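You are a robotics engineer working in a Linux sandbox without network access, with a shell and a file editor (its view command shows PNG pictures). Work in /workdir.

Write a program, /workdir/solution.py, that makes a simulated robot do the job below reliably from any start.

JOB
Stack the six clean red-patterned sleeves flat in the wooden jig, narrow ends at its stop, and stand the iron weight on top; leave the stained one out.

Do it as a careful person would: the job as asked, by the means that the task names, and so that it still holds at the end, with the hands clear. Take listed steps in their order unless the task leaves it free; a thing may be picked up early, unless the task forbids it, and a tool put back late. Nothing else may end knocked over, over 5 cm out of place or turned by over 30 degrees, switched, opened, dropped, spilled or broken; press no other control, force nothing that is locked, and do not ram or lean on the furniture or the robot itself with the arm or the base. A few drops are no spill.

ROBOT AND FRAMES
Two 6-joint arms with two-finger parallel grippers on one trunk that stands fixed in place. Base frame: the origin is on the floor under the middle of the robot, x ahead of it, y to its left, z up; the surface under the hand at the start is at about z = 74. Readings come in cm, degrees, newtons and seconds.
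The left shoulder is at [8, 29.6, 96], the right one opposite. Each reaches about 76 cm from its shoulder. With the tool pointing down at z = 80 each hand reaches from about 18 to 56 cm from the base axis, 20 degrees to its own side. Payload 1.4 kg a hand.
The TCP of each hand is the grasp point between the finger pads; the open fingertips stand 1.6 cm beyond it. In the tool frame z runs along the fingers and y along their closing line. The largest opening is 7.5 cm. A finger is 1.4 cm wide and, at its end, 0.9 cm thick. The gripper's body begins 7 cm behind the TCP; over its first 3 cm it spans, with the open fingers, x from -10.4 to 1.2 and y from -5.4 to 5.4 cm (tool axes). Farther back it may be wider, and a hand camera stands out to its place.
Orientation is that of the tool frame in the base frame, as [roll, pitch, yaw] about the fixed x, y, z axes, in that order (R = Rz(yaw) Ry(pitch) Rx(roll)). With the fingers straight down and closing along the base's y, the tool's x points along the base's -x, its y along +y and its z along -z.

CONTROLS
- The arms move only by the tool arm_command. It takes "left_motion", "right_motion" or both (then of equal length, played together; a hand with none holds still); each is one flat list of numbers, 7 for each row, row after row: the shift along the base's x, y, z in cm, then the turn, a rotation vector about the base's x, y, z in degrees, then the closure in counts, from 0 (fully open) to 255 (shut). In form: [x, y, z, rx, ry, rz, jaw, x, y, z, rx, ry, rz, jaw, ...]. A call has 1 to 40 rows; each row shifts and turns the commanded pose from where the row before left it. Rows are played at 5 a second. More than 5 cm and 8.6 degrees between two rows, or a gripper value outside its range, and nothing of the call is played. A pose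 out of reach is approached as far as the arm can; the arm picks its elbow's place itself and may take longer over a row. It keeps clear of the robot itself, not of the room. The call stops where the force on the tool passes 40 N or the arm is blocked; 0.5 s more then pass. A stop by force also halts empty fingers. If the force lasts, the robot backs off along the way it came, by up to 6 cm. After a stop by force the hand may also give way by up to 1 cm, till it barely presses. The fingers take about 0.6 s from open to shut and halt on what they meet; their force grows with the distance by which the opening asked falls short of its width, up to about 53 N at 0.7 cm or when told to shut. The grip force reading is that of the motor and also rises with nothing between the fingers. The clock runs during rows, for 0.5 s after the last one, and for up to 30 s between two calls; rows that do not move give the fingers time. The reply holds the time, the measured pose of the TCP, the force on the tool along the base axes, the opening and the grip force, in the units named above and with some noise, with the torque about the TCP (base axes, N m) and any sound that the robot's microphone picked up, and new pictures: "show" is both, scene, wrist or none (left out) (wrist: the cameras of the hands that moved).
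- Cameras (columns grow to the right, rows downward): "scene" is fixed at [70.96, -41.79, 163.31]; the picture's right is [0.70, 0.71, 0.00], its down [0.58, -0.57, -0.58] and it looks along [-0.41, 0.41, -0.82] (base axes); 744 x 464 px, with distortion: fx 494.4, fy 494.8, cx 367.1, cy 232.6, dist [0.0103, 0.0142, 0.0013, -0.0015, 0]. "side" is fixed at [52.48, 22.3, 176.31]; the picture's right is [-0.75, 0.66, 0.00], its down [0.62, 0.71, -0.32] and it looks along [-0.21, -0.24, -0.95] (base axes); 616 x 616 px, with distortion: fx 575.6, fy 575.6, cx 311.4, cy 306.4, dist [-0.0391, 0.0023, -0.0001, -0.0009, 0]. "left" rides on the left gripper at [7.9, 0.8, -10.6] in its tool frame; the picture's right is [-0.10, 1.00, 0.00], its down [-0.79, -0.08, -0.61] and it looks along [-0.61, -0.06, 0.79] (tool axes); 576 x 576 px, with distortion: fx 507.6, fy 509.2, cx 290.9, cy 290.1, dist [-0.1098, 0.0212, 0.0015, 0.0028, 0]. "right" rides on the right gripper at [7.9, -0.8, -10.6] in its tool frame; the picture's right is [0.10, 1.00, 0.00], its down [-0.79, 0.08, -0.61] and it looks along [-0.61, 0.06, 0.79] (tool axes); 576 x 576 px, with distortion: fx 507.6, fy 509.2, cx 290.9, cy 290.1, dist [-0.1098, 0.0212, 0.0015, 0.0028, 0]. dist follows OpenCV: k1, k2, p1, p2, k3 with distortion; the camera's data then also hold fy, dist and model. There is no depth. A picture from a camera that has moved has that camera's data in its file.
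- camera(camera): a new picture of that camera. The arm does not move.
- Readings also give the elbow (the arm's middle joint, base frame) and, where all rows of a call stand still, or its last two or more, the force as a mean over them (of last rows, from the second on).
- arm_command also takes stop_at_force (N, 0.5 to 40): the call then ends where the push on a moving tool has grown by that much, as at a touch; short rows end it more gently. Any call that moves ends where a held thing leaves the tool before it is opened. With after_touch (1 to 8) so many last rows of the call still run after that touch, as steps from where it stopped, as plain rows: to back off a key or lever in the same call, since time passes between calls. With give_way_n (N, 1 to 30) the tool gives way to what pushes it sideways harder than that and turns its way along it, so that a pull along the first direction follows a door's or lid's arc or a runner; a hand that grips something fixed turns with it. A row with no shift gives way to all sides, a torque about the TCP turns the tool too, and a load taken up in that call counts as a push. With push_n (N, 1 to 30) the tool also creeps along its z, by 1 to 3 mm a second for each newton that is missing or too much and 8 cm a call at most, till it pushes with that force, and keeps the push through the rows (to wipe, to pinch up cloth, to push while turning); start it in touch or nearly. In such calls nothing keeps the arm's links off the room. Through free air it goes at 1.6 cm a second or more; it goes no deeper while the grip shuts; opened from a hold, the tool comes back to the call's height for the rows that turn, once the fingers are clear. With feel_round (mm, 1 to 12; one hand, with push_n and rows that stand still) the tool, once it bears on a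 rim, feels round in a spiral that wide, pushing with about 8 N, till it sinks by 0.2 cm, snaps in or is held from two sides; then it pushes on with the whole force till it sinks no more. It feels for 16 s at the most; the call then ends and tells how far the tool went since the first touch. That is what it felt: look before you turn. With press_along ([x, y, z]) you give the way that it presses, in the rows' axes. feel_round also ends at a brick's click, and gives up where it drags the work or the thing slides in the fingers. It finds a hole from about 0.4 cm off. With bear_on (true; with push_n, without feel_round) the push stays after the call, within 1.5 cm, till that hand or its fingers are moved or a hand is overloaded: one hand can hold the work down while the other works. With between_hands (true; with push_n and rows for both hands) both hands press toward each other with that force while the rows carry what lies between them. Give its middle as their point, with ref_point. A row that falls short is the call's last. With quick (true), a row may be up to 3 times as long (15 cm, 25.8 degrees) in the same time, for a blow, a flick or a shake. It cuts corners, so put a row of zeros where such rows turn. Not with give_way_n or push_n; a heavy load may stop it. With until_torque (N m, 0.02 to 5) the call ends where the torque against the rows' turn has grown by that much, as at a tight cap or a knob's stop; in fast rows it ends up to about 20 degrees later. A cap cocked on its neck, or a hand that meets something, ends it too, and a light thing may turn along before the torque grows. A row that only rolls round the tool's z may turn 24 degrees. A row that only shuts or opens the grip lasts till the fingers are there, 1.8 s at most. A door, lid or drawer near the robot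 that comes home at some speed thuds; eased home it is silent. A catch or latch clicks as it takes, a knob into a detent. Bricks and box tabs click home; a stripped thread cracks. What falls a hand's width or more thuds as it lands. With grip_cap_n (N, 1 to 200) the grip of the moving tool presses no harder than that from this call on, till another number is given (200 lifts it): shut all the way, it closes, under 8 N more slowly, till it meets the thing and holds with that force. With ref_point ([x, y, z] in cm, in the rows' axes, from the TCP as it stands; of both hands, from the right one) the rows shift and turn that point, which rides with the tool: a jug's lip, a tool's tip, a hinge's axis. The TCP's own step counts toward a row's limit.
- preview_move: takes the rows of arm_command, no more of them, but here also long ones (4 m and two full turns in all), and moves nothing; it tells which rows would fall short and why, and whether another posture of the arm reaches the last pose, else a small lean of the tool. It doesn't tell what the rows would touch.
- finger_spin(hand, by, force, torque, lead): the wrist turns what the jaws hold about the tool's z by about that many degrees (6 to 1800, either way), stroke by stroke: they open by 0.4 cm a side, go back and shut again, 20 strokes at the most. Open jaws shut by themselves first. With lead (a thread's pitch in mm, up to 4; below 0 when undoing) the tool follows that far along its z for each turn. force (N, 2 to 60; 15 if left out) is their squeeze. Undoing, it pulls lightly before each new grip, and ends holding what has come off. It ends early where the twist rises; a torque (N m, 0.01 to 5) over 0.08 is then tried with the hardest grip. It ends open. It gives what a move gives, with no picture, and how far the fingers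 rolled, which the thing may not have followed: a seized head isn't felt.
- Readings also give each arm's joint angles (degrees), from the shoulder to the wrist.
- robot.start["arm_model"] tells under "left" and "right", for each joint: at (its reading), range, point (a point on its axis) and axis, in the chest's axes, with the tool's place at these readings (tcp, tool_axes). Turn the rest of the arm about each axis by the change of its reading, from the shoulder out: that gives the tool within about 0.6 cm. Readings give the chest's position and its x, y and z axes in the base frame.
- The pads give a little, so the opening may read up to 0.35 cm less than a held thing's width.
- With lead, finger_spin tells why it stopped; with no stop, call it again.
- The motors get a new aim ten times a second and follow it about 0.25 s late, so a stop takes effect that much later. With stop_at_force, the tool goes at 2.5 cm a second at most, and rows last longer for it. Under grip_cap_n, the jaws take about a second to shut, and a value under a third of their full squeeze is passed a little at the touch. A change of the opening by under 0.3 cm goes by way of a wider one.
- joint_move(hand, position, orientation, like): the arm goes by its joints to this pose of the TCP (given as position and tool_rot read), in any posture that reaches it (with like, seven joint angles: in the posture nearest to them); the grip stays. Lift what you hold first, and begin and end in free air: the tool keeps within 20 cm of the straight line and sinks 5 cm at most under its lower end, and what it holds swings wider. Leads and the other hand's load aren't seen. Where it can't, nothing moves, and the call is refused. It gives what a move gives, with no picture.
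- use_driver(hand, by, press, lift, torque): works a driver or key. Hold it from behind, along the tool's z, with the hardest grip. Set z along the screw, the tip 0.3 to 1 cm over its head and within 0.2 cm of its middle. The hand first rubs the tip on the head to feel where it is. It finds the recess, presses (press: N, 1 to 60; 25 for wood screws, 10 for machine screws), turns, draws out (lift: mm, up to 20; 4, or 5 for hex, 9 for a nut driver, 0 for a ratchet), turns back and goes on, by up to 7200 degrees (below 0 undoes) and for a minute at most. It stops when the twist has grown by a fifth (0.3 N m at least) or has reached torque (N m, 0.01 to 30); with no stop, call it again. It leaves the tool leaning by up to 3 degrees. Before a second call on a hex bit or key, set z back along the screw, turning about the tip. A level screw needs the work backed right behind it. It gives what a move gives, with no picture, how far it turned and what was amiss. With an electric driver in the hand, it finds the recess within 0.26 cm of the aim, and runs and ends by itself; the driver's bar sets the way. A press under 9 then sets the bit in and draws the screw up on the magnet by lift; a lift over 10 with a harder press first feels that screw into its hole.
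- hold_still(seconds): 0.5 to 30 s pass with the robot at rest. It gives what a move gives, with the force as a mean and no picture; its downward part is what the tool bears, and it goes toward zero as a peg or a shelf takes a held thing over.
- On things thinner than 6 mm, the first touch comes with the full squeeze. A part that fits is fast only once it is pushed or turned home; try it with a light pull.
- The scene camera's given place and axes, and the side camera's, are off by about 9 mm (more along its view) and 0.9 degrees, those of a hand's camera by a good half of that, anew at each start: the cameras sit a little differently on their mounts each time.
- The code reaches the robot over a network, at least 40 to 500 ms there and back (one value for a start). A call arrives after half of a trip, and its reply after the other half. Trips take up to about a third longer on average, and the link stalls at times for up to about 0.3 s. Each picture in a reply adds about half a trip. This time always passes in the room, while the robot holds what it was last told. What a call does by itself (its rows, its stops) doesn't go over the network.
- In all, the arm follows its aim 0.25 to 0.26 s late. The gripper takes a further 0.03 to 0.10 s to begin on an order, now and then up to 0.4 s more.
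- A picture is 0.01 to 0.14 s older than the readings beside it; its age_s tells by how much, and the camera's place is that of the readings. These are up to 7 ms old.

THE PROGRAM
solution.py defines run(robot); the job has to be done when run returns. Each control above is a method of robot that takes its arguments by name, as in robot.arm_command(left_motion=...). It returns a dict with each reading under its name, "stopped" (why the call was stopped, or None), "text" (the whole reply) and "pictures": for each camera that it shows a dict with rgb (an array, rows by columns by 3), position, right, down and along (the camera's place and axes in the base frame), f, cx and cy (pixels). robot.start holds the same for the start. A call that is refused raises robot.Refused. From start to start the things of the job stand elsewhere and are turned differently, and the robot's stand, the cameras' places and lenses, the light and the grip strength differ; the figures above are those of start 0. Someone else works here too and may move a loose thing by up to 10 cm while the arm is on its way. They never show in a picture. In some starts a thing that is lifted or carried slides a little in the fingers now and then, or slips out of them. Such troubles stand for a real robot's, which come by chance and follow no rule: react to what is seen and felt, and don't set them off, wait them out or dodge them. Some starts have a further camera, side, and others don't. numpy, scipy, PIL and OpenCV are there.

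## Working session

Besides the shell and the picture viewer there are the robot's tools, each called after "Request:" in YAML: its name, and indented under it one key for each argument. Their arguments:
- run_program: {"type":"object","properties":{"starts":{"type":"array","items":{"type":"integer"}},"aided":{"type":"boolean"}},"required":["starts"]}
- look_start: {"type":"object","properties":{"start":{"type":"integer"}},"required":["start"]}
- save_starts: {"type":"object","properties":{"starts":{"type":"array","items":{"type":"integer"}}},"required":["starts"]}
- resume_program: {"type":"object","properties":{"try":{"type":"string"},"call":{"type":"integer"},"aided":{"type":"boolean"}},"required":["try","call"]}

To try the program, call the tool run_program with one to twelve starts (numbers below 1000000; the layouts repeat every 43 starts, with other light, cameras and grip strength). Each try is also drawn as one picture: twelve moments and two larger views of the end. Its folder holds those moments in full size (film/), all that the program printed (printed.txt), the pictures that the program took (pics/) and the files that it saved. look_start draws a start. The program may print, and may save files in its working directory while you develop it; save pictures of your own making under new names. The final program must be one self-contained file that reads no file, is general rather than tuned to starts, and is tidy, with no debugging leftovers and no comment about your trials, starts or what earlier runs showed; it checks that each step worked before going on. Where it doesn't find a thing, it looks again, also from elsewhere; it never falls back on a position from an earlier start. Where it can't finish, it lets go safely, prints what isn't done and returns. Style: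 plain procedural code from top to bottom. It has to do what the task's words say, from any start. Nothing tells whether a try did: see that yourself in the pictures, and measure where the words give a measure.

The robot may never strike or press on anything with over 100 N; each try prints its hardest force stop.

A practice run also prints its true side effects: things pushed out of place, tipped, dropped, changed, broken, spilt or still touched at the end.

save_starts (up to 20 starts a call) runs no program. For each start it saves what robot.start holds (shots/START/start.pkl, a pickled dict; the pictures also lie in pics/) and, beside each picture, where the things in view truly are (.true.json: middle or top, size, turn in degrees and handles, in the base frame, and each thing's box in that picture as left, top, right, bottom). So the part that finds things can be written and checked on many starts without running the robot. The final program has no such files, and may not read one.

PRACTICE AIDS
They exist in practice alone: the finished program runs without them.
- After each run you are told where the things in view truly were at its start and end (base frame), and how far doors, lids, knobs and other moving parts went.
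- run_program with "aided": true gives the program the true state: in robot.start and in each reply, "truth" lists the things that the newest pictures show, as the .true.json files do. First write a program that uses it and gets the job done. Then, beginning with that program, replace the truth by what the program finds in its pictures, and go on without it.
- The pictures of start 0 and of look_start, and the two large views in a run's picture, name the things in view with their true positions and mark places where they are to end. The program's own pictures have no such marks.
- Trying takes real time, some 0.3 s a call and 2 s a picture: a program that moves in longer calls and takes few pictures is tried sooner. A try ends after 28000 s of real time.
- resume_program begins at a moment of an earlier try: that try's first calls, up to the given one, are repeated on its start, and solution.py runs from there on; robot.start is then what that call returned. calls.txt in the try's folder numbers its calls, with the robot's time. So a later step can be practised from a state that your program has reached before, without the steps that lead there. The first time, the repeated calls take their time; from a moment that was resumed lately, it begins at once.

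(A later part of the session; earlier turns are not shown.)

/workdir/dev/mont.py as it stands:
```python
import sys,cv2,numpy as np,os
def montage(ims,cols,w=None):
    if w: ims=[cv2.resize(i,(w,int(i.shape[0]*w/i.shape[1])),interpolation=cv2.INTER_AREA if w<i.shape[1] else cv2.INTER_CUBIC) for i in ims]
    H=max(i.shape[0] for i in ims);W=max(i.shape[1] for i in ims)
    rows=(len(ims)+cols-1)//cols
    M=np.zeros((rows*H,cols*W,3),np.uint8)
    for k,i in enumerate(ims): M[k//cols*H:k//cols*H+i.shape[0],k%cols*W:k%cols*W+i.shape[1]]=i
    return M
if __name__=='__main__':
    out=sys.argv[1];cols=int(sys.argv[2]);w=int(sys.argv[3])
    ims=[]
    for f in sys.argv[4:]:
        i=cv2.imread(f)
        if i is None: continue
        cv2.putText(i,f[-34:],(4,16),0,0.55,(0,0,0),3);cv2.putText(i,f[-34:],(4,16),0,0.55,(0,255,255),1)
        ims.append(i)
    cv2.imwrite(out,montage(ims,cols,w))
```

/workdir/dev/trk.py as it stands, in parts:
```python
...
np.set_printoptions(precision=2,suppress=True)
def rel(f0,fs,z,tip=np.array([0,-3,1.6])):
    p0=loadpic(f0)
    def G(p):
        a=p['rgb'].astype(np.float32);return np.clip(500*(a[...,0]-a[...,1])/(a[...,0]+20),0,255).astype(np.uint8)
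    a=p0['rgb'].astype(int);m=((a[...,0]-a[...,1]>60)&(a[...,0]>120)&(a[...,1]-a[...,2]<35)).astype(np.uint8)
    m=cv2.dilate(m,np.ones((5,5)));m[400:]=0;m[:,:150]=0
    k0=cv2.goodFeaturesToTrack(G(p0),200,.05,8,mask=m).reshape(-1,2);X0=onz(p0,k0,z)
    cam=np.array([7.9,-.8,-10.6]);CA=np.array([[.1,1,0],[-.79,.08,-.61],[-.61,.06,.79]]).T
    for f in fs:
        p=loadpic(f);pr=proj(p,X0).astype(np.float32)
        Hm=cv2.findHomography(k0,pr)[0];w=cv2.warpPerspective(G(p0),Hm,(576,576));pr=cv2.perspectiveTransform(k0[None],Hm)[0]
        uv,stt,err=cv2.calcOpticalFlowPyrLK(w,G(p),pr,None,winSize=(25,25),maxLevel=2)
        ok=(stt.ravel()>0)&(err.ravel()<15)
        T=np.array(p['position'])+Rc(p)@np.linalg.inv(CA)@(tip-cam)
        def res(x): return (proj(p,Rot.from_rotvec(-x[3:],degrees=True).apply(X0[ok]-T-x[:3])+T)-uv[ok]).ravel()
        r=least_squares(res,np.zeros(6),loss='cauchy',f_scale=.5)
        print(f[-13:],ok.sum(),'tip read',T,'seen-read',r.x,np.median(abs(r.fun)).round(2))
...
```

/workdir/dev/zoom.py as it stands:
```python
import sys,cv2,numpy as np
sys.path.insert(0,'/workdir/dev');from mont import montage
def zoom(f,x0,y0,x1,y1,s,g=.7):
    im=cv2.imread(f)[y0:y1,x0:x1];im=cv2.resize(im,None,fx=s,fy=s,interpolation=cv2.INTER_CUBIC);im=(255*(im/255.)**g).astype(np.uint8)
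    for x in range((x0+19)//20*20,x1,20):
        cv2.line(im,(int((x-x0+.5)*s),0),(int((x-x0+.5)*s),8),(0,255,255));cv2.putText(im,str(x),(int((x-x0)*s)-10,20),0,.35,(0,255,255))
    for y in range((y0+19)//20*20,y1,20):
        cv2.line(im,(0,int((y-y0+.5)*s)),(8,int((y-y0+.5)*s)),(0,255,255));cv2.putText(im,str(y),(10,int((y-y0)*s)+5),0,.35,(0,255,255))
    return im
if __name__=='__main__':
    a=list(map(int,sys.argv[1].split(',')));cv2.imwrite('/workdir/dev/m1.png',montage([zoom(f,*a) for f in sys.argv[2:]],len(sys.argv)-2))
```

Request:
run_program:
  starts: [1]
  aided: true

```text
start 1: the program ran to its end; ended at 41 s after 26 calls; force stops 0; side effects: none; picture: runs/020_start1/film.png
truly, at the start (base frame, cm): red-patterned sleeve middle [43.4, 39.2, 75.0]; red-patterned sleeve middle [43.7, 31.9, 75.0]; red-patterned sleeve middle [44.0, 25.1, 75.0]; red-patterned sleeve middle [43.4, 17.9, 75.0]; red-patterned sleeve middle [44.0, 3.9, 75.0]; red-patterned sleeve middle [43.4, -3.2, 75.0]; round iron weight middle [63.7, -15.8, 76.3], turned -60.0 degrees; red locking key middle [33.5, -37.0, 75.0], turned -83.0 degrees; steel printing frame middle [36.0, -54.5, 74.9], turned -90.0 degrees; red locking key middle [41.5, -37.0, 75.0], turned -98.0 degrees; stained red-patterned sleeve middle [43.7, 11.1, 75.0]; spit picture block middle [52.8, -41.5, 75.2], turned -2.0 degrees; letter r block middle [52.8, -48.0, 75.2], turned -96.0 degrees; letter a block middle [52.8, -35.0, 75.2], turned -87.0 degrees; letter a block middle [60.5, -46.1, 75.2], turned 88.0 degrees; letter o block middle [60.5, -40.6, 75.2], turned -85.0 degrees
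truly, at the end (base frame, cm): red-patterned sleeve middle [43.4, 39.2, 75.0]; red-patterned sleeve middle [43.7, 31.9, 75.0]; red-patterned sleeve middle [44.0, 25.1, 75.0]; red-patterned sleeve middle [43.4, 17.9, 75.0]; red-patterned sleeve middle [44.2, 4.2, 75.0]; red-patterned sleeve middle [41.8, -1.7, 75.1]; round iron weight middle [63.7, -15.8, 76.3], turned -60.0 degrees; stained red-patterned sleeve middle [43.7, 11.1, 75.0]; red locking key middle [33.5, -37.0, 75.0], turned -83.0 degrees; red locking key middle [41.5, -37.0, 75.0], turned -98.0 degrees; letter a block middle [52.8, -35.0, 75.2], turned -87.0 degrees
0.31 -0.18] F [-0.6  1.2  2.4] gap 0.0 
  mv t 9.9 err [0.07 0.14 0.14] [-0.    0.   -0.18] F [-1.2 -0.8 -3.4] gap 0.0 
  mv t 11.4 err [-0.32 -0.29 -0.09] [-0.29  0.31  0.12] F [ 5.1  3.8 -1.6] gap 7.16 
look [26.91 -4.   75.66] [-0.52  6.05 -0.39] 1.0 0.79
      0 red-p nend [28.3 -3.5 74.9] yaw 0.4 z [74.9, 74.9, 75.0, 75.1] 75.1 w 12.0
      1 red-p nend [30.3  4.  75. ] yaw -0.2 z [75.0, 75.0, 75.0, 75.1] 75.1 w 12.0
  mv t 13.3 err [-0.05 -0.04 -0.2 ] [-0.2   0.2  -0.01] F [-0.6  1.1  2. ] gap 7.16 
  mv t 15.0 err [0.09 0.11 0.19] [ 0.5  -0.4  -0.01] F [-0.6  0.9  2.6] gap 7.16 
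table -0.9595154508311253
  mv t 16.4 err [0.34 0.39 0.2 ] [ 0.6 -0.5 -0. ] F [-2.8 -1.9  0.8] gap 7.16 
gap 2.99
      0 red-p nend [28.45 -3.1  74.  ] yaw -1.3 z [74.0, 74.0, 75.0, 75.1] 75.7 w 12.0
      1 red-p nend [30.3  4.  75. ] yaw -0.2 z [75.0, 75.0, 75.0, 75.1] 75.1 w 12.0
  mv t 20.7 err [ 0.01 -0.02  0.12] [ 0.2  -0.1   0.09] F [-0.2 -0.1 -2.9] gap 2.99 
      0 red-p nend [28.4 -3.  75.4] yaw -1.3 z [75.4, 75.4, 75.0, 75.1] 75.4 w 12.0
      1 red-p nend [30.3  4.  75. ] yaw -0.2 z [75.0, 75.0, 75.0, 75.1] 75.1 w 12.0
  mv t 23.5 err [-0.1  -0.06  0.09] [ 0.2  -0.2  -0.01] F [ 0.3 -0.2  1.9] gap 2.99 
gap 1.48
      0 red-p nend [28.5 -2.  74.4] yaw -4.8 z [74.0, 75.0, 75.1, 74.8] 75.7 w 12.0
      1 red-p nend [30.3  4.  75. ] yaw -0.4 z [75.0, 75.0, 75.0, 75.1] 75.1 w 12.0
  mv t 27.6 err [-0.03 -0.1   0.  ] [0.   0.1  0.09] F [-0.6  0.  -3. ] gap 1.48 
      0 red-p nend [28.5 -1.9 75.4] yaw -5.0 z [75.4, 75.0, 75.1, 75.4] 75.4 w 12.0
      1 red-p nend [30.4  4.2 75. ] yaw -0.9 z [75.0, 75.0, 75.0, 75.1] 75.1 w 12.0
  mv t 30.4 err [-0.14  0.06  0.01] [-0.    0.    0.09] F [1.  0.2 3.1] gap 1.48 
gap 0.1
      0 red-p nend [28.25 -1.35 74.45] yaw 0.1 z [74.8, 74.1, 75.0, 75.1] 75.3 w 12.0
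      1 red-p nend [30.2   4.65 74.65] yaw -2.4 z [74.5, 75.0, 75.1, 74.8] 75.1 w 11.9
  mv t 34.5 err [-0.   -0.18 -0.08] [-0.1   0.1  -0.11] F [-0.6 -0.7 -2.4] gap 0.1 
      0 red-p nend [28.2  -1.45 86.5 ] yaw -8.8 z [86.9, 74.7, 75.0, 86.1] 87.8 w 12.0
      1 red-p nend [30.1  4.7 75. ] yaw -2.5 z [75.0, 75.0, 75.1, 75.0] 75.1 w 11.9
  mv t 37.2 err [-0.22 -0.11  0.1 ] [-0.1   0.1   0.09] F [-0.8  0.   2.1] gap 0.1 
  mv t 40.7 err [0.05 0.17 0.11] [ 0.3  -0.3   0.19] F [ 0.  -0.9 -2.6] gap 7.0 
      0 red-p nend [28.25 -0.75 75.3 ] yaw -3.4 z [75.0, 75.0, 75.1, 75.6] 75.8 w 11.9
      1 red-p nend [30.5   4.7  74.95] yaw -2.1 z [74.9, 75.0, 75.1, 75.0] 75.1 w 12.0
```

```bash
cd /workdir; head -22 runs/020_start1/printed.txt; python3 dev/mont.py dev/m1.png 4 400 $(ls runs/020_start1/pics/*_right.png | tail -n +3) $(ls runs/020_start1/pics/*_scene.png | tail -3)
```

```text
  mv t 5.3 err [-0.43 -0.36 -0.5 ] [-0.8   0.8  -0.09] F [0.6 0.6 2.3] gap 7.5 
look [28.44 -3.45 75.77] [ 0.58  5.94 -1.22] 0.97 0.79
  mv t 8.1 err [-0.22 -0.24 -0.11] [-0.29  0.31 -0.18] F [-0.6  1.2  2.4] gap 0.0 
  mv t 9.9 err [0.07 0.14 0.14] [-0.    0.   -0.18] F [-1.2 -0.8 -3.4] gap 0.0 
  mv t 11.4 err [-0.32 -0.29 -0.09] [-0.29  0.31  0.12] F [ 5.1  3.8 -1.6] gap 7.16 
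look [26.91 -4.   75.66] [-0.52  6.05 -0.39] 1.0 0.79
      0 red-p nend [28.3 -3.5 74.9] yaw 0.4 z [74.9, 74.9, 75.0, 75.1] 75.1 w 12.0
      1 red-p nend [30.3  4.  75. ] yaw -0.2 z [75.0, 75.0, 75.0, 75.1] 75.1 w 12.0
  mv t 13.3 err [-0.05 -0.04 -0.2 ] [-0.2   0.2  -0.01] F [-0.6  1.1  2. ] gap 7.16 
  mv t 15.0 err [0.09 0.11 0.19] [ 0.5  -0.4  -0.01] F [-0.6  0.9  2.6] gap 7.16 
table -0.9595154508311253
  mv t 16.4 err [0.34 0.39 0.2 ] [ 0.6 -0.5 -0. ] F [-2.8 -1.9  0.8] gap 7.16 
gap 2.99
      0 red-p nend [28.45 -3.1  74.  ] yaw -1.3 z [74.0, 74.0, 75.0, 75.1] 75.7 w 12.0
      1 red-p nend [30.3  4.  75. ] yaw -0.2 z [75.0, 75.0, 75.0, 75.1] 75.1 w 12.0
  mv t 20.7 err [ 0.01 -0.02  0.12] [ 0.2  -0.1   0.09] F [-0.2 -0.1 -2.9] gap 2.99 
      0 red-p nend [28.4 -3.  75.4] yaw -1.3 z [75.4, 75.4, 75.0, 75.1] 75.4 w 12.0
      1 red-p nend [30.3  4.  75. ] yaw -0.2 z [75.0, 75.0, 75.0, 75.1] 75.1 w 12.0
  mv t 23.5 err [-0.1  -0.06  0.09] [ 0.2  -0.2  -0.01] F [ 0.3 -0.2  1.9] gap 2.99 
gap 1.48
      0 red-p nend [28.5 -2.  74.4] yaw -4.8 z [74.0, 75.0, 75.1, 74.8] 75.7 w 12.0
      1 red-p nend [30.3  4.  75. ] yaw -0.4 z [75.0, 75.0, 75.0, 75.1] 75.1 w 12.0
```

View /workdir/dev/m1.png

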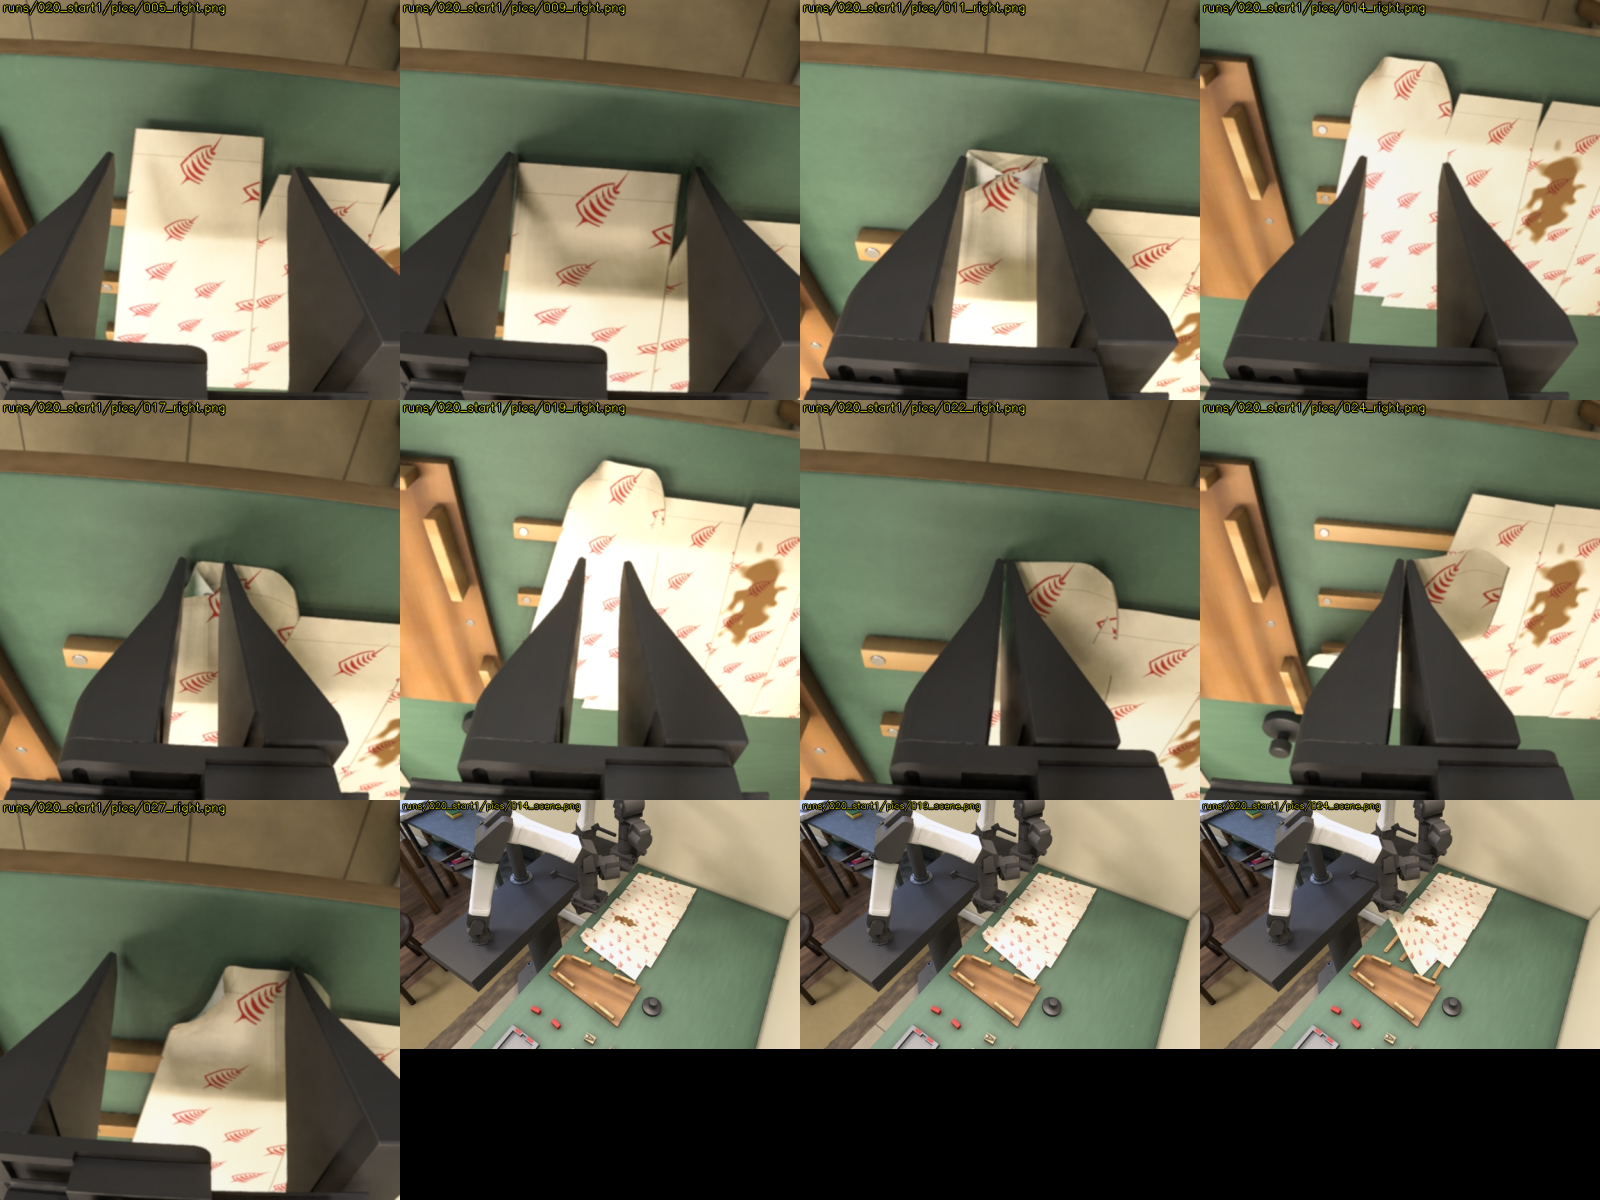

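```bash
cd /workdir; python3 dev/trk.py runs/018_start1 4 75.7; sed -i 's/def rel(f0,fs,z,tip=np.array(\[0,-3,1.6\]))/def rel(f0,fs,z,tip=np.array([0,-float(sys.argv[4]) if len(sys.argv)>4 else -3,1.6]))/' dev/trk.py; python3 dev/trk.py runs/019_start1 4 75.7 2; python3 dev/zoom.py 100,120,330,350,3 runs/019_start1/pics/004_right.png runs/019_start1/pics/006_right.png
```

```text
002_right.png 132 tip read [42.63 -9.82 77.29] seen-read [ 0.  0. -0. -0. -0. -0.] 0.0
004_right.png 118 tip read [41.83 -9.88 74.97] seen-read [-0.01 -0.1   0.09 -0.23 -0.41 -0.18] 0.09
005_right.png 117 tip read [42.31 -9.8  75.25] seen-read [-0.04 -0.12 -0.01 -0.22 -0.25 -0.13] 0.09
006_right.png 114 tip read [42.7  -8.53 75.28] seen-read [ 0.05 -0.36  0.11 -0.19 -0.04 -0.49] 0.14
002_right.png 118 tip read [42.5  -9.81 77.48] seen-read [ 0.  0. -0. -0.  0. -0.] 0.0
004_right.png 95 tip read [41.7  -9.85 75.35] seen-read [ 0.02 -0.13  0.1  -0.19 -0.38 -0.26] 0.07
005_right.png 93 tip read [42.2  -9.84 75.52] seen-read [-0.03 -0.14 -0.02 -0.22 -0.18 -0.21] 0.08
006_right.png 83 tip read [42.21 -6.81 75.75] seen-read [-0.04 -0.32  0.19  0.13  0.08 -0.22] 0.26
```

View /workdir/dev/m1.png

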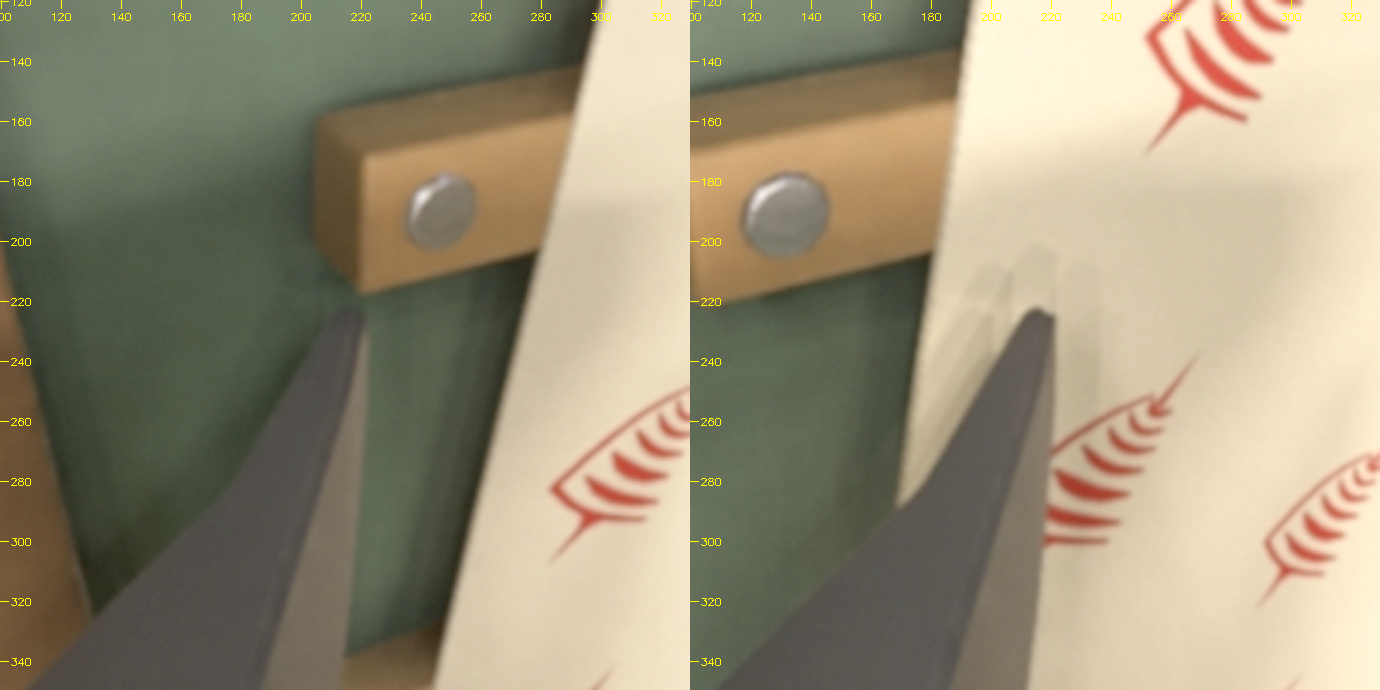

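```bash
cd /workdir && ls dev && cat dev/motion.py && cat dev/x.py && cat solution.py
```

```text
__pycache__
a.png
b.png
ba.py
cam.py
core.py
g1.py
kin.py
lib.py
m1.png
mont.py
motion.py
t1.py
t2.py
t3.py
t4.py
t5.py
t6.py
trk.py
v2.py
x.py
zoom.py
from core import *
JOINTS = [0, 1, 3, 4, 5, 6]
PLAY = np.array([0.3, 1.45, 1.15, 0.75, 0.85, 0.55])
LOG=[]

def rotvec(axes):
    return Rotation.from_matrix(axes).as_rotvec(degrees=True)

def spin(vector):
    return Rotation.from_rotvec(vector, degrees=True).as_matrix()

def forward(arm, q):
    """Pose of the TCP at these joint angles, and how it changes with each of them."""
    model, axes, shift, joints = arm["model"], np.eye(3), arm["chest"], []
    for angle, j in zip(q, JOINTS):
        point, axis = axes @ model["point"][j] + shift, axes @ model["axis"][j]
        joints.append((point, axis))
        step = spin(axis * (angle - model["at"][j]))
        axes, shift = step @ axes, step @ (shift - point) + point
    tcp = axes @ model["tcp"] + shift
    points, lines = np.array(joints).transpose(1, 0, 2)
    return tcp, axes @ np.transpose(model["tool_axes"]), np.vstack([np.radians(np.cross(lines, tcp - points).T), lines.T])

def inverse(arm, place, axes, q):
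    """Joint angles for a pose, starting from q, and what is left of the distance to it."""
    low, high = np.array(arm["model"]["range"])[JOINTS].T
    for _ in range(25):
        tcp, now, jacobian = forward(arm, q)
        error = np.r_[place - tcp, rotvec(axes @ now.T)]
        if np.abs(error).max() < 0.005:
            break
        step = np.linalg.solve(jacobian.T @ jacobian + 1e-4 * np.eye(6), jacobian.T @ error)
        q = np.clip(q + step / max(1, np.abs(step).max() / 20), low, high)
    return q, np.abs(error).max()

def read(arm, reply):
    name = arm["name"]
    arm["place"], arm["axes"] = np.array(reply[name + "_position"], float), turn(*reply[name + "_tool_rot"])
    arm["q"] = inverse(arm, arm["place"], arm["axes"], np.array(reply[name + "_joint angles"], float)[JOINTS])[0]
    arm["gap"], arm["force"] = reply[name + "_finger_gap"], np.array(reply[name + "_force"], float)
    arm["reply"]=reply

def new_arm(robot, name):
    start = robot.start
    arm = {"name": name, "model": start["arm_model"][name], "chest": np.array(start["chest position"], float),
           "opening": 7.5, "lead": np.array([-PLAY, PLAY])}
    read(arm, start)
    arm["aim"] = arm["place"], arm["axes"]
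    arm["mount"] = find_mount(start["pictures"][name], arm["place"], arm["axes"], arm["gap"])[0]
    return arm

def move(robot, arm, poses, opening=None, step=2.5, rest=2, free=True, **options):
    """Take the TCP through the poses on straight lines, aiming each joint past its goal by its friction."""
    arm["opening"] = arm["opening"] if opening is None else opening
    counts = 255 * (1 - arm["opening"] / 7.5)
    q, (aim, aim_axes) = arm["q"], arm["aim"]
    lead = np.clip(inverse(arm, aim, aim_axes, q)[0] - q, *arm["lead"])
    place, axes, rows, way, anchor = arm["place"], arm["axes"], [], np.zeros(6), q
    for goal, goal_axes in poses:
        swing = rotvec(goal_axes @ axes.T)
        n = int(max(np.linalg.norm(goal - place) / step, np.linalg.norm(swing) / (2 * step))) + 1
        for s in np.arange(1, n + 1) / n:
            q = inverse(arm, place + s * (goal - place), spin(s * swing) @ axes, q)[0]
            moving = np.abs(q - anchor) > 0.08
            way, anchor = np.where(moving, np.sign(q - anchor), way), np.where(moving, q, anchor)
            lead = np.where(way > 0, arm["lead"][1], np.where(way < 0, arm["lead"][0], 0.6 * lead + 0.4 * arm["lead"].mean(0)))
            target, target_axes, _ = forward(arm, q + lead)
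            row = np.r_[target - aim, rotvec(target_axes @ aim_axes.T)]
            parts = int(max(np.linalg.norm(row[:3]) / 4.9, np.linalg.norm(row[3:]) / 8.4)) + 1
            rows += [[*(row / parts), counts]] * parts
            aim, aim_axes = target, target_axes
        place, axes = goal, goal_axes
    rows += [[0, 0, 0, 0, 0, 0, counts]] * rest
    before = arm["q"]
    for k in range(0, len(rows), 40):
        reply = robot.arm_command(**{arm["name"] + "_motion": np.ravel(rows[k:k + 40]).tolist()}, **(options if k + 40 >= len(rows) else {}))
        if reply["stopped"]:
            break
    read(arm, reply)
    arm["aim"] = (arm["place"], arm["axes"]) if reply["stopped"] else (aim, aim_axes)
    if free and rest and not reply["stopped"]:
        lag = inverse(arm, aim, aim_axes, arm["q"])[0] - arm["q"]
        for j in np.flatnonzero((way * (arm["q"] - before) > 0.15)):
            side = int(way[j] > 0)
            change = lag[j] - arm["lead"][side, j]
            arm["lead"][side, j] += 0.8 * change
            arm["lead"][1 - side, j] += 0.15 * change
    if len(poses): print('  mv t %.1f'%reply['t'],'err',arm['place']-poses[-1][0],rotvec(arm['axes']@poses[-1][1].T),'F',arm['force'],'gap',arm['gap'],reply['stopped'] or '',flush=True)
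    return reply
import sys; sys.path.insert(0,'/workdir/dev')
from lib import sleeves,nend,frame,which,eul
from motion import *
def tr(robot,idx=(0,1)):
    S=sleeves(robot.camera(camera='side'))
    for i,t in enumerate(S):
        if i in idx:
            a,y=frame(t);print('     ',i,t['name'][:5],'nend',a,'yaw %.1f'%y,'z',[c[2] for c in t['corners']],t['top_z'],'w %.1f'%max(sorted([np.linalg.norm(np.subtract(t['corners'][k],t['corners'][k-1])) for k in range(4)])[:2]))
    return S
def wp(A):
    p=dict(A['reply']['pictures'][A['name']]);p['position']=np.array(p['position'])+A['axes']@A['mount'];return p
def look(A,g,r=2.6):
    g,good=locate_sleeve(wp(A),g,r);print('look',g[0],eul(g[1]),round(good[:32].mean(),2),round(good.mean(),2))
    return g[0],turn(z=eul(g[1])[2])
import sys; sys.path.insert(0,'/workdir/dev')
from x import *
def run(robot):
    A=new_arm(robot,'right')
    S=sleeves(robot.start);g=(nend(S[0]),np.eye(3))
    P=lambda x,y,z,R=np.eye(3):(g[0]+g[1]@np.array([x,y,z+1.6]),g[1]@R@DOWN)
    move(robot,A,[P(1,0,8),P(1,0,3.5)],show='wrist');g=look(A,g)
    move(robot,A,[P(3.2,0,1.2),P(3.2,0,-.4)],0,step=1,free=False)
    move(robot,A,[P(1.2,0,-.4),P(1.2,0,1.5)],step=1)
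    g=(g[0]-[2,0,0],g[1])
    move(robot,A,[P(1,0,3)],7.2,show='wrist');g=look(A,g,1.5);tr(robot)
    move(robot,A,[P(.9,0,1)]);move(robot,A,[P(.9,0,-1.3)],step=1,free=False,show='wrist')
    z=A['place'][2]-P(0,0,0)[0][2]+.15;print('table',z)
    move(robot,A,[P(.9,0,z)])
    for gap in (3,1.5,0):
        move(robot,A,[],gap,rest=3,show='wrist');print('gap',A['gap']);tr(robot)
        move(robot,A,[P(.9,0,12)],show='both');tr(robot)
        move(robot,A,[P(.9,0,z)],free=False)
    move(robot,A,[],7,rest=3,show='wrist');move(robot,A,[P(.9,0,5)]);tr(robot)
```

```bash
cd /workdir && cat dev/core.py && cat dev/cam.py && ls runs && ls shots/1 shots/1/pics
```

```text
import itertools
import cv2
import numpy as np
from scipy.ndimage import gaussian_filter1d, map_coordinates
from scipy.optimize import least_squares
from scipy.spatial.transform import Rotation
np.set_printoptions(precision=2,suppress=True,linewidth=170)
DOWN = np.diag([-1.0, 1.0, -1.0])
LENGTH, NARROW, WIDE = 27.5, 3.15, 6.95

def turn(x=0.0, y=0.0, z=0.0):
    return Rotation.from_euler("xyz", [x, y, z], degrees=True).as_matrix()

def camera_axes(pic):
    return np.array([pic["right"], pic["down"], pic["along"]], float).T

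def project(pic, points):
    c = (np.asarray(points, float) - pic["position"]) @ camera_axes(pic)
    depth = np.maximum(c[..., 2], 0.5)
    x, y = np.clip(c[..., 0] / depth, -1.5, 1.5), np.clip(c[..., 1] / depth, -1.5, 1.5)
    k1, k2, p1, p2, k3 = pic.get("dist", np.zeros(5))
    r = x * x + y * y
    gain = 1 + r * (k1 + r * (k2 + r * k3))
    u = x * gain + 2 * p1 * x * y + p2 * (r + 2 * x * x)
    v = y * gain + 2 * p2 * x * y + p1 * (r + 2 * y * y)
    return np.stack([pic["cx"] + pic["f"] * u, pic["cy"] + pic.get("fy", pic["f"]) * v], -1)

def sample(image, uv):
    return map_coordinates(image, [uv[..., 1], uv[..., 0]], order=1, mode="nearest")

def in_view(pic, uv, margin=4):
    h, w = pic["rgb"].shape[:2]
    return (uv[..., 0] > margin) & (uv[..., 0] < w - margin) & (uv[..., 1] > margin) & (uv[..., 1] < h - margin)

def edge(a, b, inward, n):
    """n points on the line a-b, each with the direction toward the thing's inside."""
    s = ((np.arange(n) + 0.5) / n)[:, None]
    return np.c_[np.array(a) * (1 - s) + np.array(b) * s, np.tile(inward, (n, 1))]

def pixels(pic, model, place, axes):
    points = model[:, :3] @ axes.T + place
    along = model[:, 3:6] @ axes.T
    uv = project(pic, points)
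    return uv, project(pic, points + 0.02 * along) - uv

def unit(v):
    return v / np.maximum(np.linalg.norm(v, axis=-1, keepdims=True), 1e-9)

def line(a, b, n):
    s = ((np.arange(n) + 0.5) / n)[:, None]
    a, b = np.array(a, float), np.array(b, float)
    return np.c_[a * (1 - s) + b * s, np.tile(unit(b - a), (n, 1))]

def normals(pic, model, place, axes):
    """Pixels of the model's points and the picture normals on the inner side (left of the line, seen from above)."""
    uv, t = pixels(pic, model, place, axes)
    t = unit(t)
    return uv, np.c_[t[:, 1], -t[:, 0]]

def finger_model(gap):
    parts = []
    for s in (-1, 1):
        y = gap / 2
        chain = [(-0.55, y + 0.06, 1.36), (0.6, y + 0.06, 1.5), (0.6, y + 0.37, 1.5), (0.6, y + 0.68, -0.35)]
        chain = [(a, s * b, c) for a, b, c in chain][::-s]
        parts += [line(a, b, n) for a, b, n in zip(chain, chain[1:], (8, 5, 8))]
    return np.vstack(parts)

def profile(image, uv, normal, reach):
    t = np.arange(-reach, reach + 0.1, 0.5)
    return t, sample(image, uv[:, None] + t[None, :, None] * normal[:, None])

def peak(t, evidence):
    k = np.clip(evidence.argmax(1), 1, len(t) - 2)
    a, b, c = (evidence[np.arange(len(k)), k + j] for j in (-1, 0, 1))
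    return t[k] + 0.5 * np.clip((a - c) / (2 * (a - 2 * b + c) - 1e-9), -1, 1), b

def find_mount(pic, tcp, axes, gap):
    """Shift of the hand camera on its mount (tool axes), from where the fingertips show."""
    value = np.log(cv2.GaussianBlur(pic["rgb"].astype(np.float32), (0, 0), 0.8).max(2) + 10)
    model = finger_model(gap)
    uv, n = normals(pic, model, tcp, axes)
    shifts = np.array(list(itertools.product(range(-56, 57, 2), repeat=2)), float)
    for half in np.split(np.arange(len(model)), 2):
        at = uv[half] + shifts[:, None]
        inner, outer = sample(value, at + 2.5 * n[half]), sample(value, at - 2.5 * n[half])
        score = np.clip(outer - inner, -0.5, 0.5).mean(1) - 0.5 * inner.std(1)
        uv[half] += shifts[score.argmax()]
    seen = lambda m: project(pic, (model[:, :3] - m) @ axes.T + tcp)
    mount = least_squares(lambda m: (seen(m) - uv).ravel(), np.zeros(3)).x
    for reach in (5, 3):
        uv = seen(mount)
        t, values = profile(np.exp(value), uv, n, reach)
        offset, _ = peak(t, -gaussian_filter1d(values, 1.5, axis=1, order=1))
        fit = least_squares(lambda m: ((seen(m) - uv) * n).sum(1) - offset, mount, loss="soft_l1", f_scale=0.5)
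        mount = fit.x
    return mount, np.mean(np.abs(fit.fun) < 1.5)

def sleeve_model():
    w = lambda x: NARROW + (WIDE - NARROW) * x / LENGTH
    return np.vstack([line((0, NARROW, 0), (0, -NARROW, 0), 16),
                      line((0, -NARROW, 0), (3, -w(3), 0), 8), line((3, w(3), 0), (0, NARROW, 0), 8),
                      line((3, -w(3), 0), (LENGTH, -WIDE, 0), 28), line((LENGTH, WIDE, 0), (3, w(3), 0), 28),
                      line((LENGTH, -WIDE, 0), (LENGTH, WIDE, 0), 14)])
SLEEVE = sleeve_model()

def paper_maps(pic):
    rgb = pic["rgb"].astype(np.float32)
    light = np.log(rgb[..., 1] + rgb[..., 2] + 20)
    red = np.log(rgb[..., 0] + 10)
    return light, red

def paper_evidence(maps, uv, normal, reach, blur=1.5):
    light, red = maps
    t, a = profile(light, uv, normal, reach + 4)
    _, b = profile(red, uv, normal, reach + 4)
    step = np.minimum(gaussian_filter1d(a, blur, axis=1, order=1), 4 * gaussian_filter1d(b, blur, axis=1, order=1)) * blur / 0.1
    ridge = (gaussian_filter1d(b, 6, axis=1) - gaussian_filter1d(b, blur, axis=1)) / 0.04
    leaf = np.abs(gaussian_filter1d(a - b, 6, axis=1) - gaussian_filter1d(a - b, blur, axis=1)) / 0.04
    flat = np.abs(gaussian_filter1d(a, 4, axis=1, order=1)) / 0.006
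    seam = 0.7 * np.tanh(np.maximum(ridge - leaf - flat, 0))
    return t[8:-8], np.maximum(np.tanh(np.maximum(step, 0)), seam)[:, 8:-8]

def pose_of(guess, x):
    place, axes = guess
    return place + x[:3], Rotation.from_rotvec(x[3:], degrees=True).as_matrix() @ axes

def refine(pic, model, evidence, guess, x, sigma, reaches=(8, 5, 3, 2)):
    for reach in reaches:
        uv, n = normals(pic, model, *pose_of(guess, x))
        t, e = evidence(uv, n, reach)
        offset, strength = peak(t, e * (1 - 0.3 * (t / reach) ** 2))
        ok = in_view(pic, uv) & (strength > 0.25)
        def residual(x):
            place, axes = pose_of(guess, x)
            moved = project(pic, model[ok, :3] @ axes.T + place) - uv[ok]
            return np.r_[(moved * n[ok]).sum(1) - offset[ok], 0.7 * x / sigma]
        fit = least_squares(residual, x, loss="cauchy", f_scale=0.25 * reach + 0.2, max_nfev=12)
        x = fit.x
    good = np.zeros(len(model), bool)
    good[ok] = np.abs(fit.fun[:-6]) < 1.5
    return x, good

def slopes(image, blur):
    smooth = cv2.GaussianBlur(image, (0, 0), blur)
    return np.dstack([cv2.Sobel(smooth, cv2.CV_32F, 1, 0), cv2.Sobel(smooth, cv2.CV_32F, 0, 1)]) * (blur / 8)

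def search(pic, model, slope, guess, x, grids):
    """The best of a grid of pose changes, by how many of the model's points fall on edges that face the right way."""
    _, n = normals(pic, model, *pose_of(guess, x))
    tries = np.array(list(itertools.product(*grids)), float) + x
    axes = Rotation.from_rotvec(tries[:, 3:], degrees=True).as_matrix() @ guess[1]
    uv = project(pic, model[:, :3] @ axes.transpose(0, 2, 1) + (guess[0] + tries[:, :3])[:, None])
    ok = in_view(pic, uv)
    at = (uv.round() * ok[..., None]).astype(int)
    g = slope[at[..., 1], at[..., 0]]
    across = np.abs(g[..., 0] * n[:, 1] - g[..., 1] * n[:, 0])
    score = np.tanh(np.maximum((g * n).sum(-1) - across, 0) / 0.15) * ok
    return tries[score.sum(1).argmax()]

def span(half, step):
    k = int(round(half / step))
    return np.arange(-k, k + 1) * step

def locate_sleeve(pic, guess, r=2.6):
    maps = paper_maps(pic)
    evidence = lambda uv, n, reach: paper_evidence(maps, uv, n, reach)
    slope = slopes(maps[1], 3.0)
    near = SLEEVE[:32]
    x = search(pic, near, slope, guess, np.zeros(6), [span(r, .2), span(r, .2), span(.8, .8), [0], [0], span(4, 4)])
    x = search(pic, SLEEVE, slope, guess, x, [span(.2, .2), span(.2, .2), span(.4, .4), [0], span(6, 1), span(5, 1)])
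    x, good = refine(pic, SLEEVE, evidence, guess, x, np.array([2, 2, 1, 3, 3, 5.0]), (12, 8, 5, 3, 2))
    return pose_of(guess, x), good
import numpy as np,cv2,pickle,json,glob
def K(p): return np.array([[p['f'],0,p['cx']],[0,p.get('fy',p['f']),p['cy']],[0,0,1.]])
def Rc(p):
    M=np.array([p['right'],p['down'],p['along']],float).T
    u,_,v=np.linalg.svd(M); return u@v
def proj(p,X):
    X=np.asarray(X,float).reshape(-1,3)
    c=(X-np.array(p['position']))@Rc(p)
    return cv2.projectPoints(c,np.zeros(3),np.zeros(3),K(p),np.array(p.get('dist',[0]*5),float))[0].reshape(-1,2)
def rays(p,uv):
    n=cv2.undistortPointsIter(np.asarray(uv,float).reshape(-1,1,2),K(p),np.array(p.get('dist',[0]*5),float),None,None,(3,30,1e-9)).reshape(-1,2)
    return np.c_[n,np.ones(len(n))]@Rc(p).T
def onz(p,uv,z):
    d=rays(p,uv);o=np.array(p['position'])
    return o+d*((z-o[2])/d[:,2])[:,None]
def ortho(p,x0,x1,y0,y1,z,s):
    # up = +x, left = +y
    xs=x1-(np.arange(int((x1-x0)*s))+.5)/s; ys=y1-(np.arange(int((y1-y0)*s))+.5)/s
    X,Y=np.meshgrid(xs,ys,indexing='ij')
    uv=proj(p,np.c_[X.ravel(),Y.ravel(),np.full(X.size,z)]).reshape(*X.shape,2).astype(np.float32)
    return cv2.remap(p['rgb'],uv[...,0],uv[...,1],cv2.INTER_CUBIC)
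def load(s): return pickle.load(open(f'/workdir/shots/{s}/start.pkl','rb'))
def truth(s):
    th={}
    for f in glob.glob(f'/workdir/shots/{s}/pics/*.true.json'):
        for t in json.load(open(f))['things']: th[(t['name'],tuple(t['centre']))]=t
    return list(th.values())
def loadpic(f):
    p=json.load(open(f.replace('.png','.json')));p['rgb']=cv2.imread(f)[...,::-1].copy();return p
003_start0
004_start0
005_start0
006_start0
007_start1
008_start1
009_start1
010_start1
011_start1
011_start11
011_start7
012_start1
012_start7
013_start1
014_start1
015_start1
016_start1
017_start1
018_start1
019_start1
020_start1
shots/1:
pics
start.pkl

shots/1/pics:
000_left.json
000_left.png
000_left.true.json
000_right.json
000_right.png
000_right.true.json
000_scene.json
000_scene.png
000_scene.true.json
000_side.json
000_side.png
000_side.true.json
```

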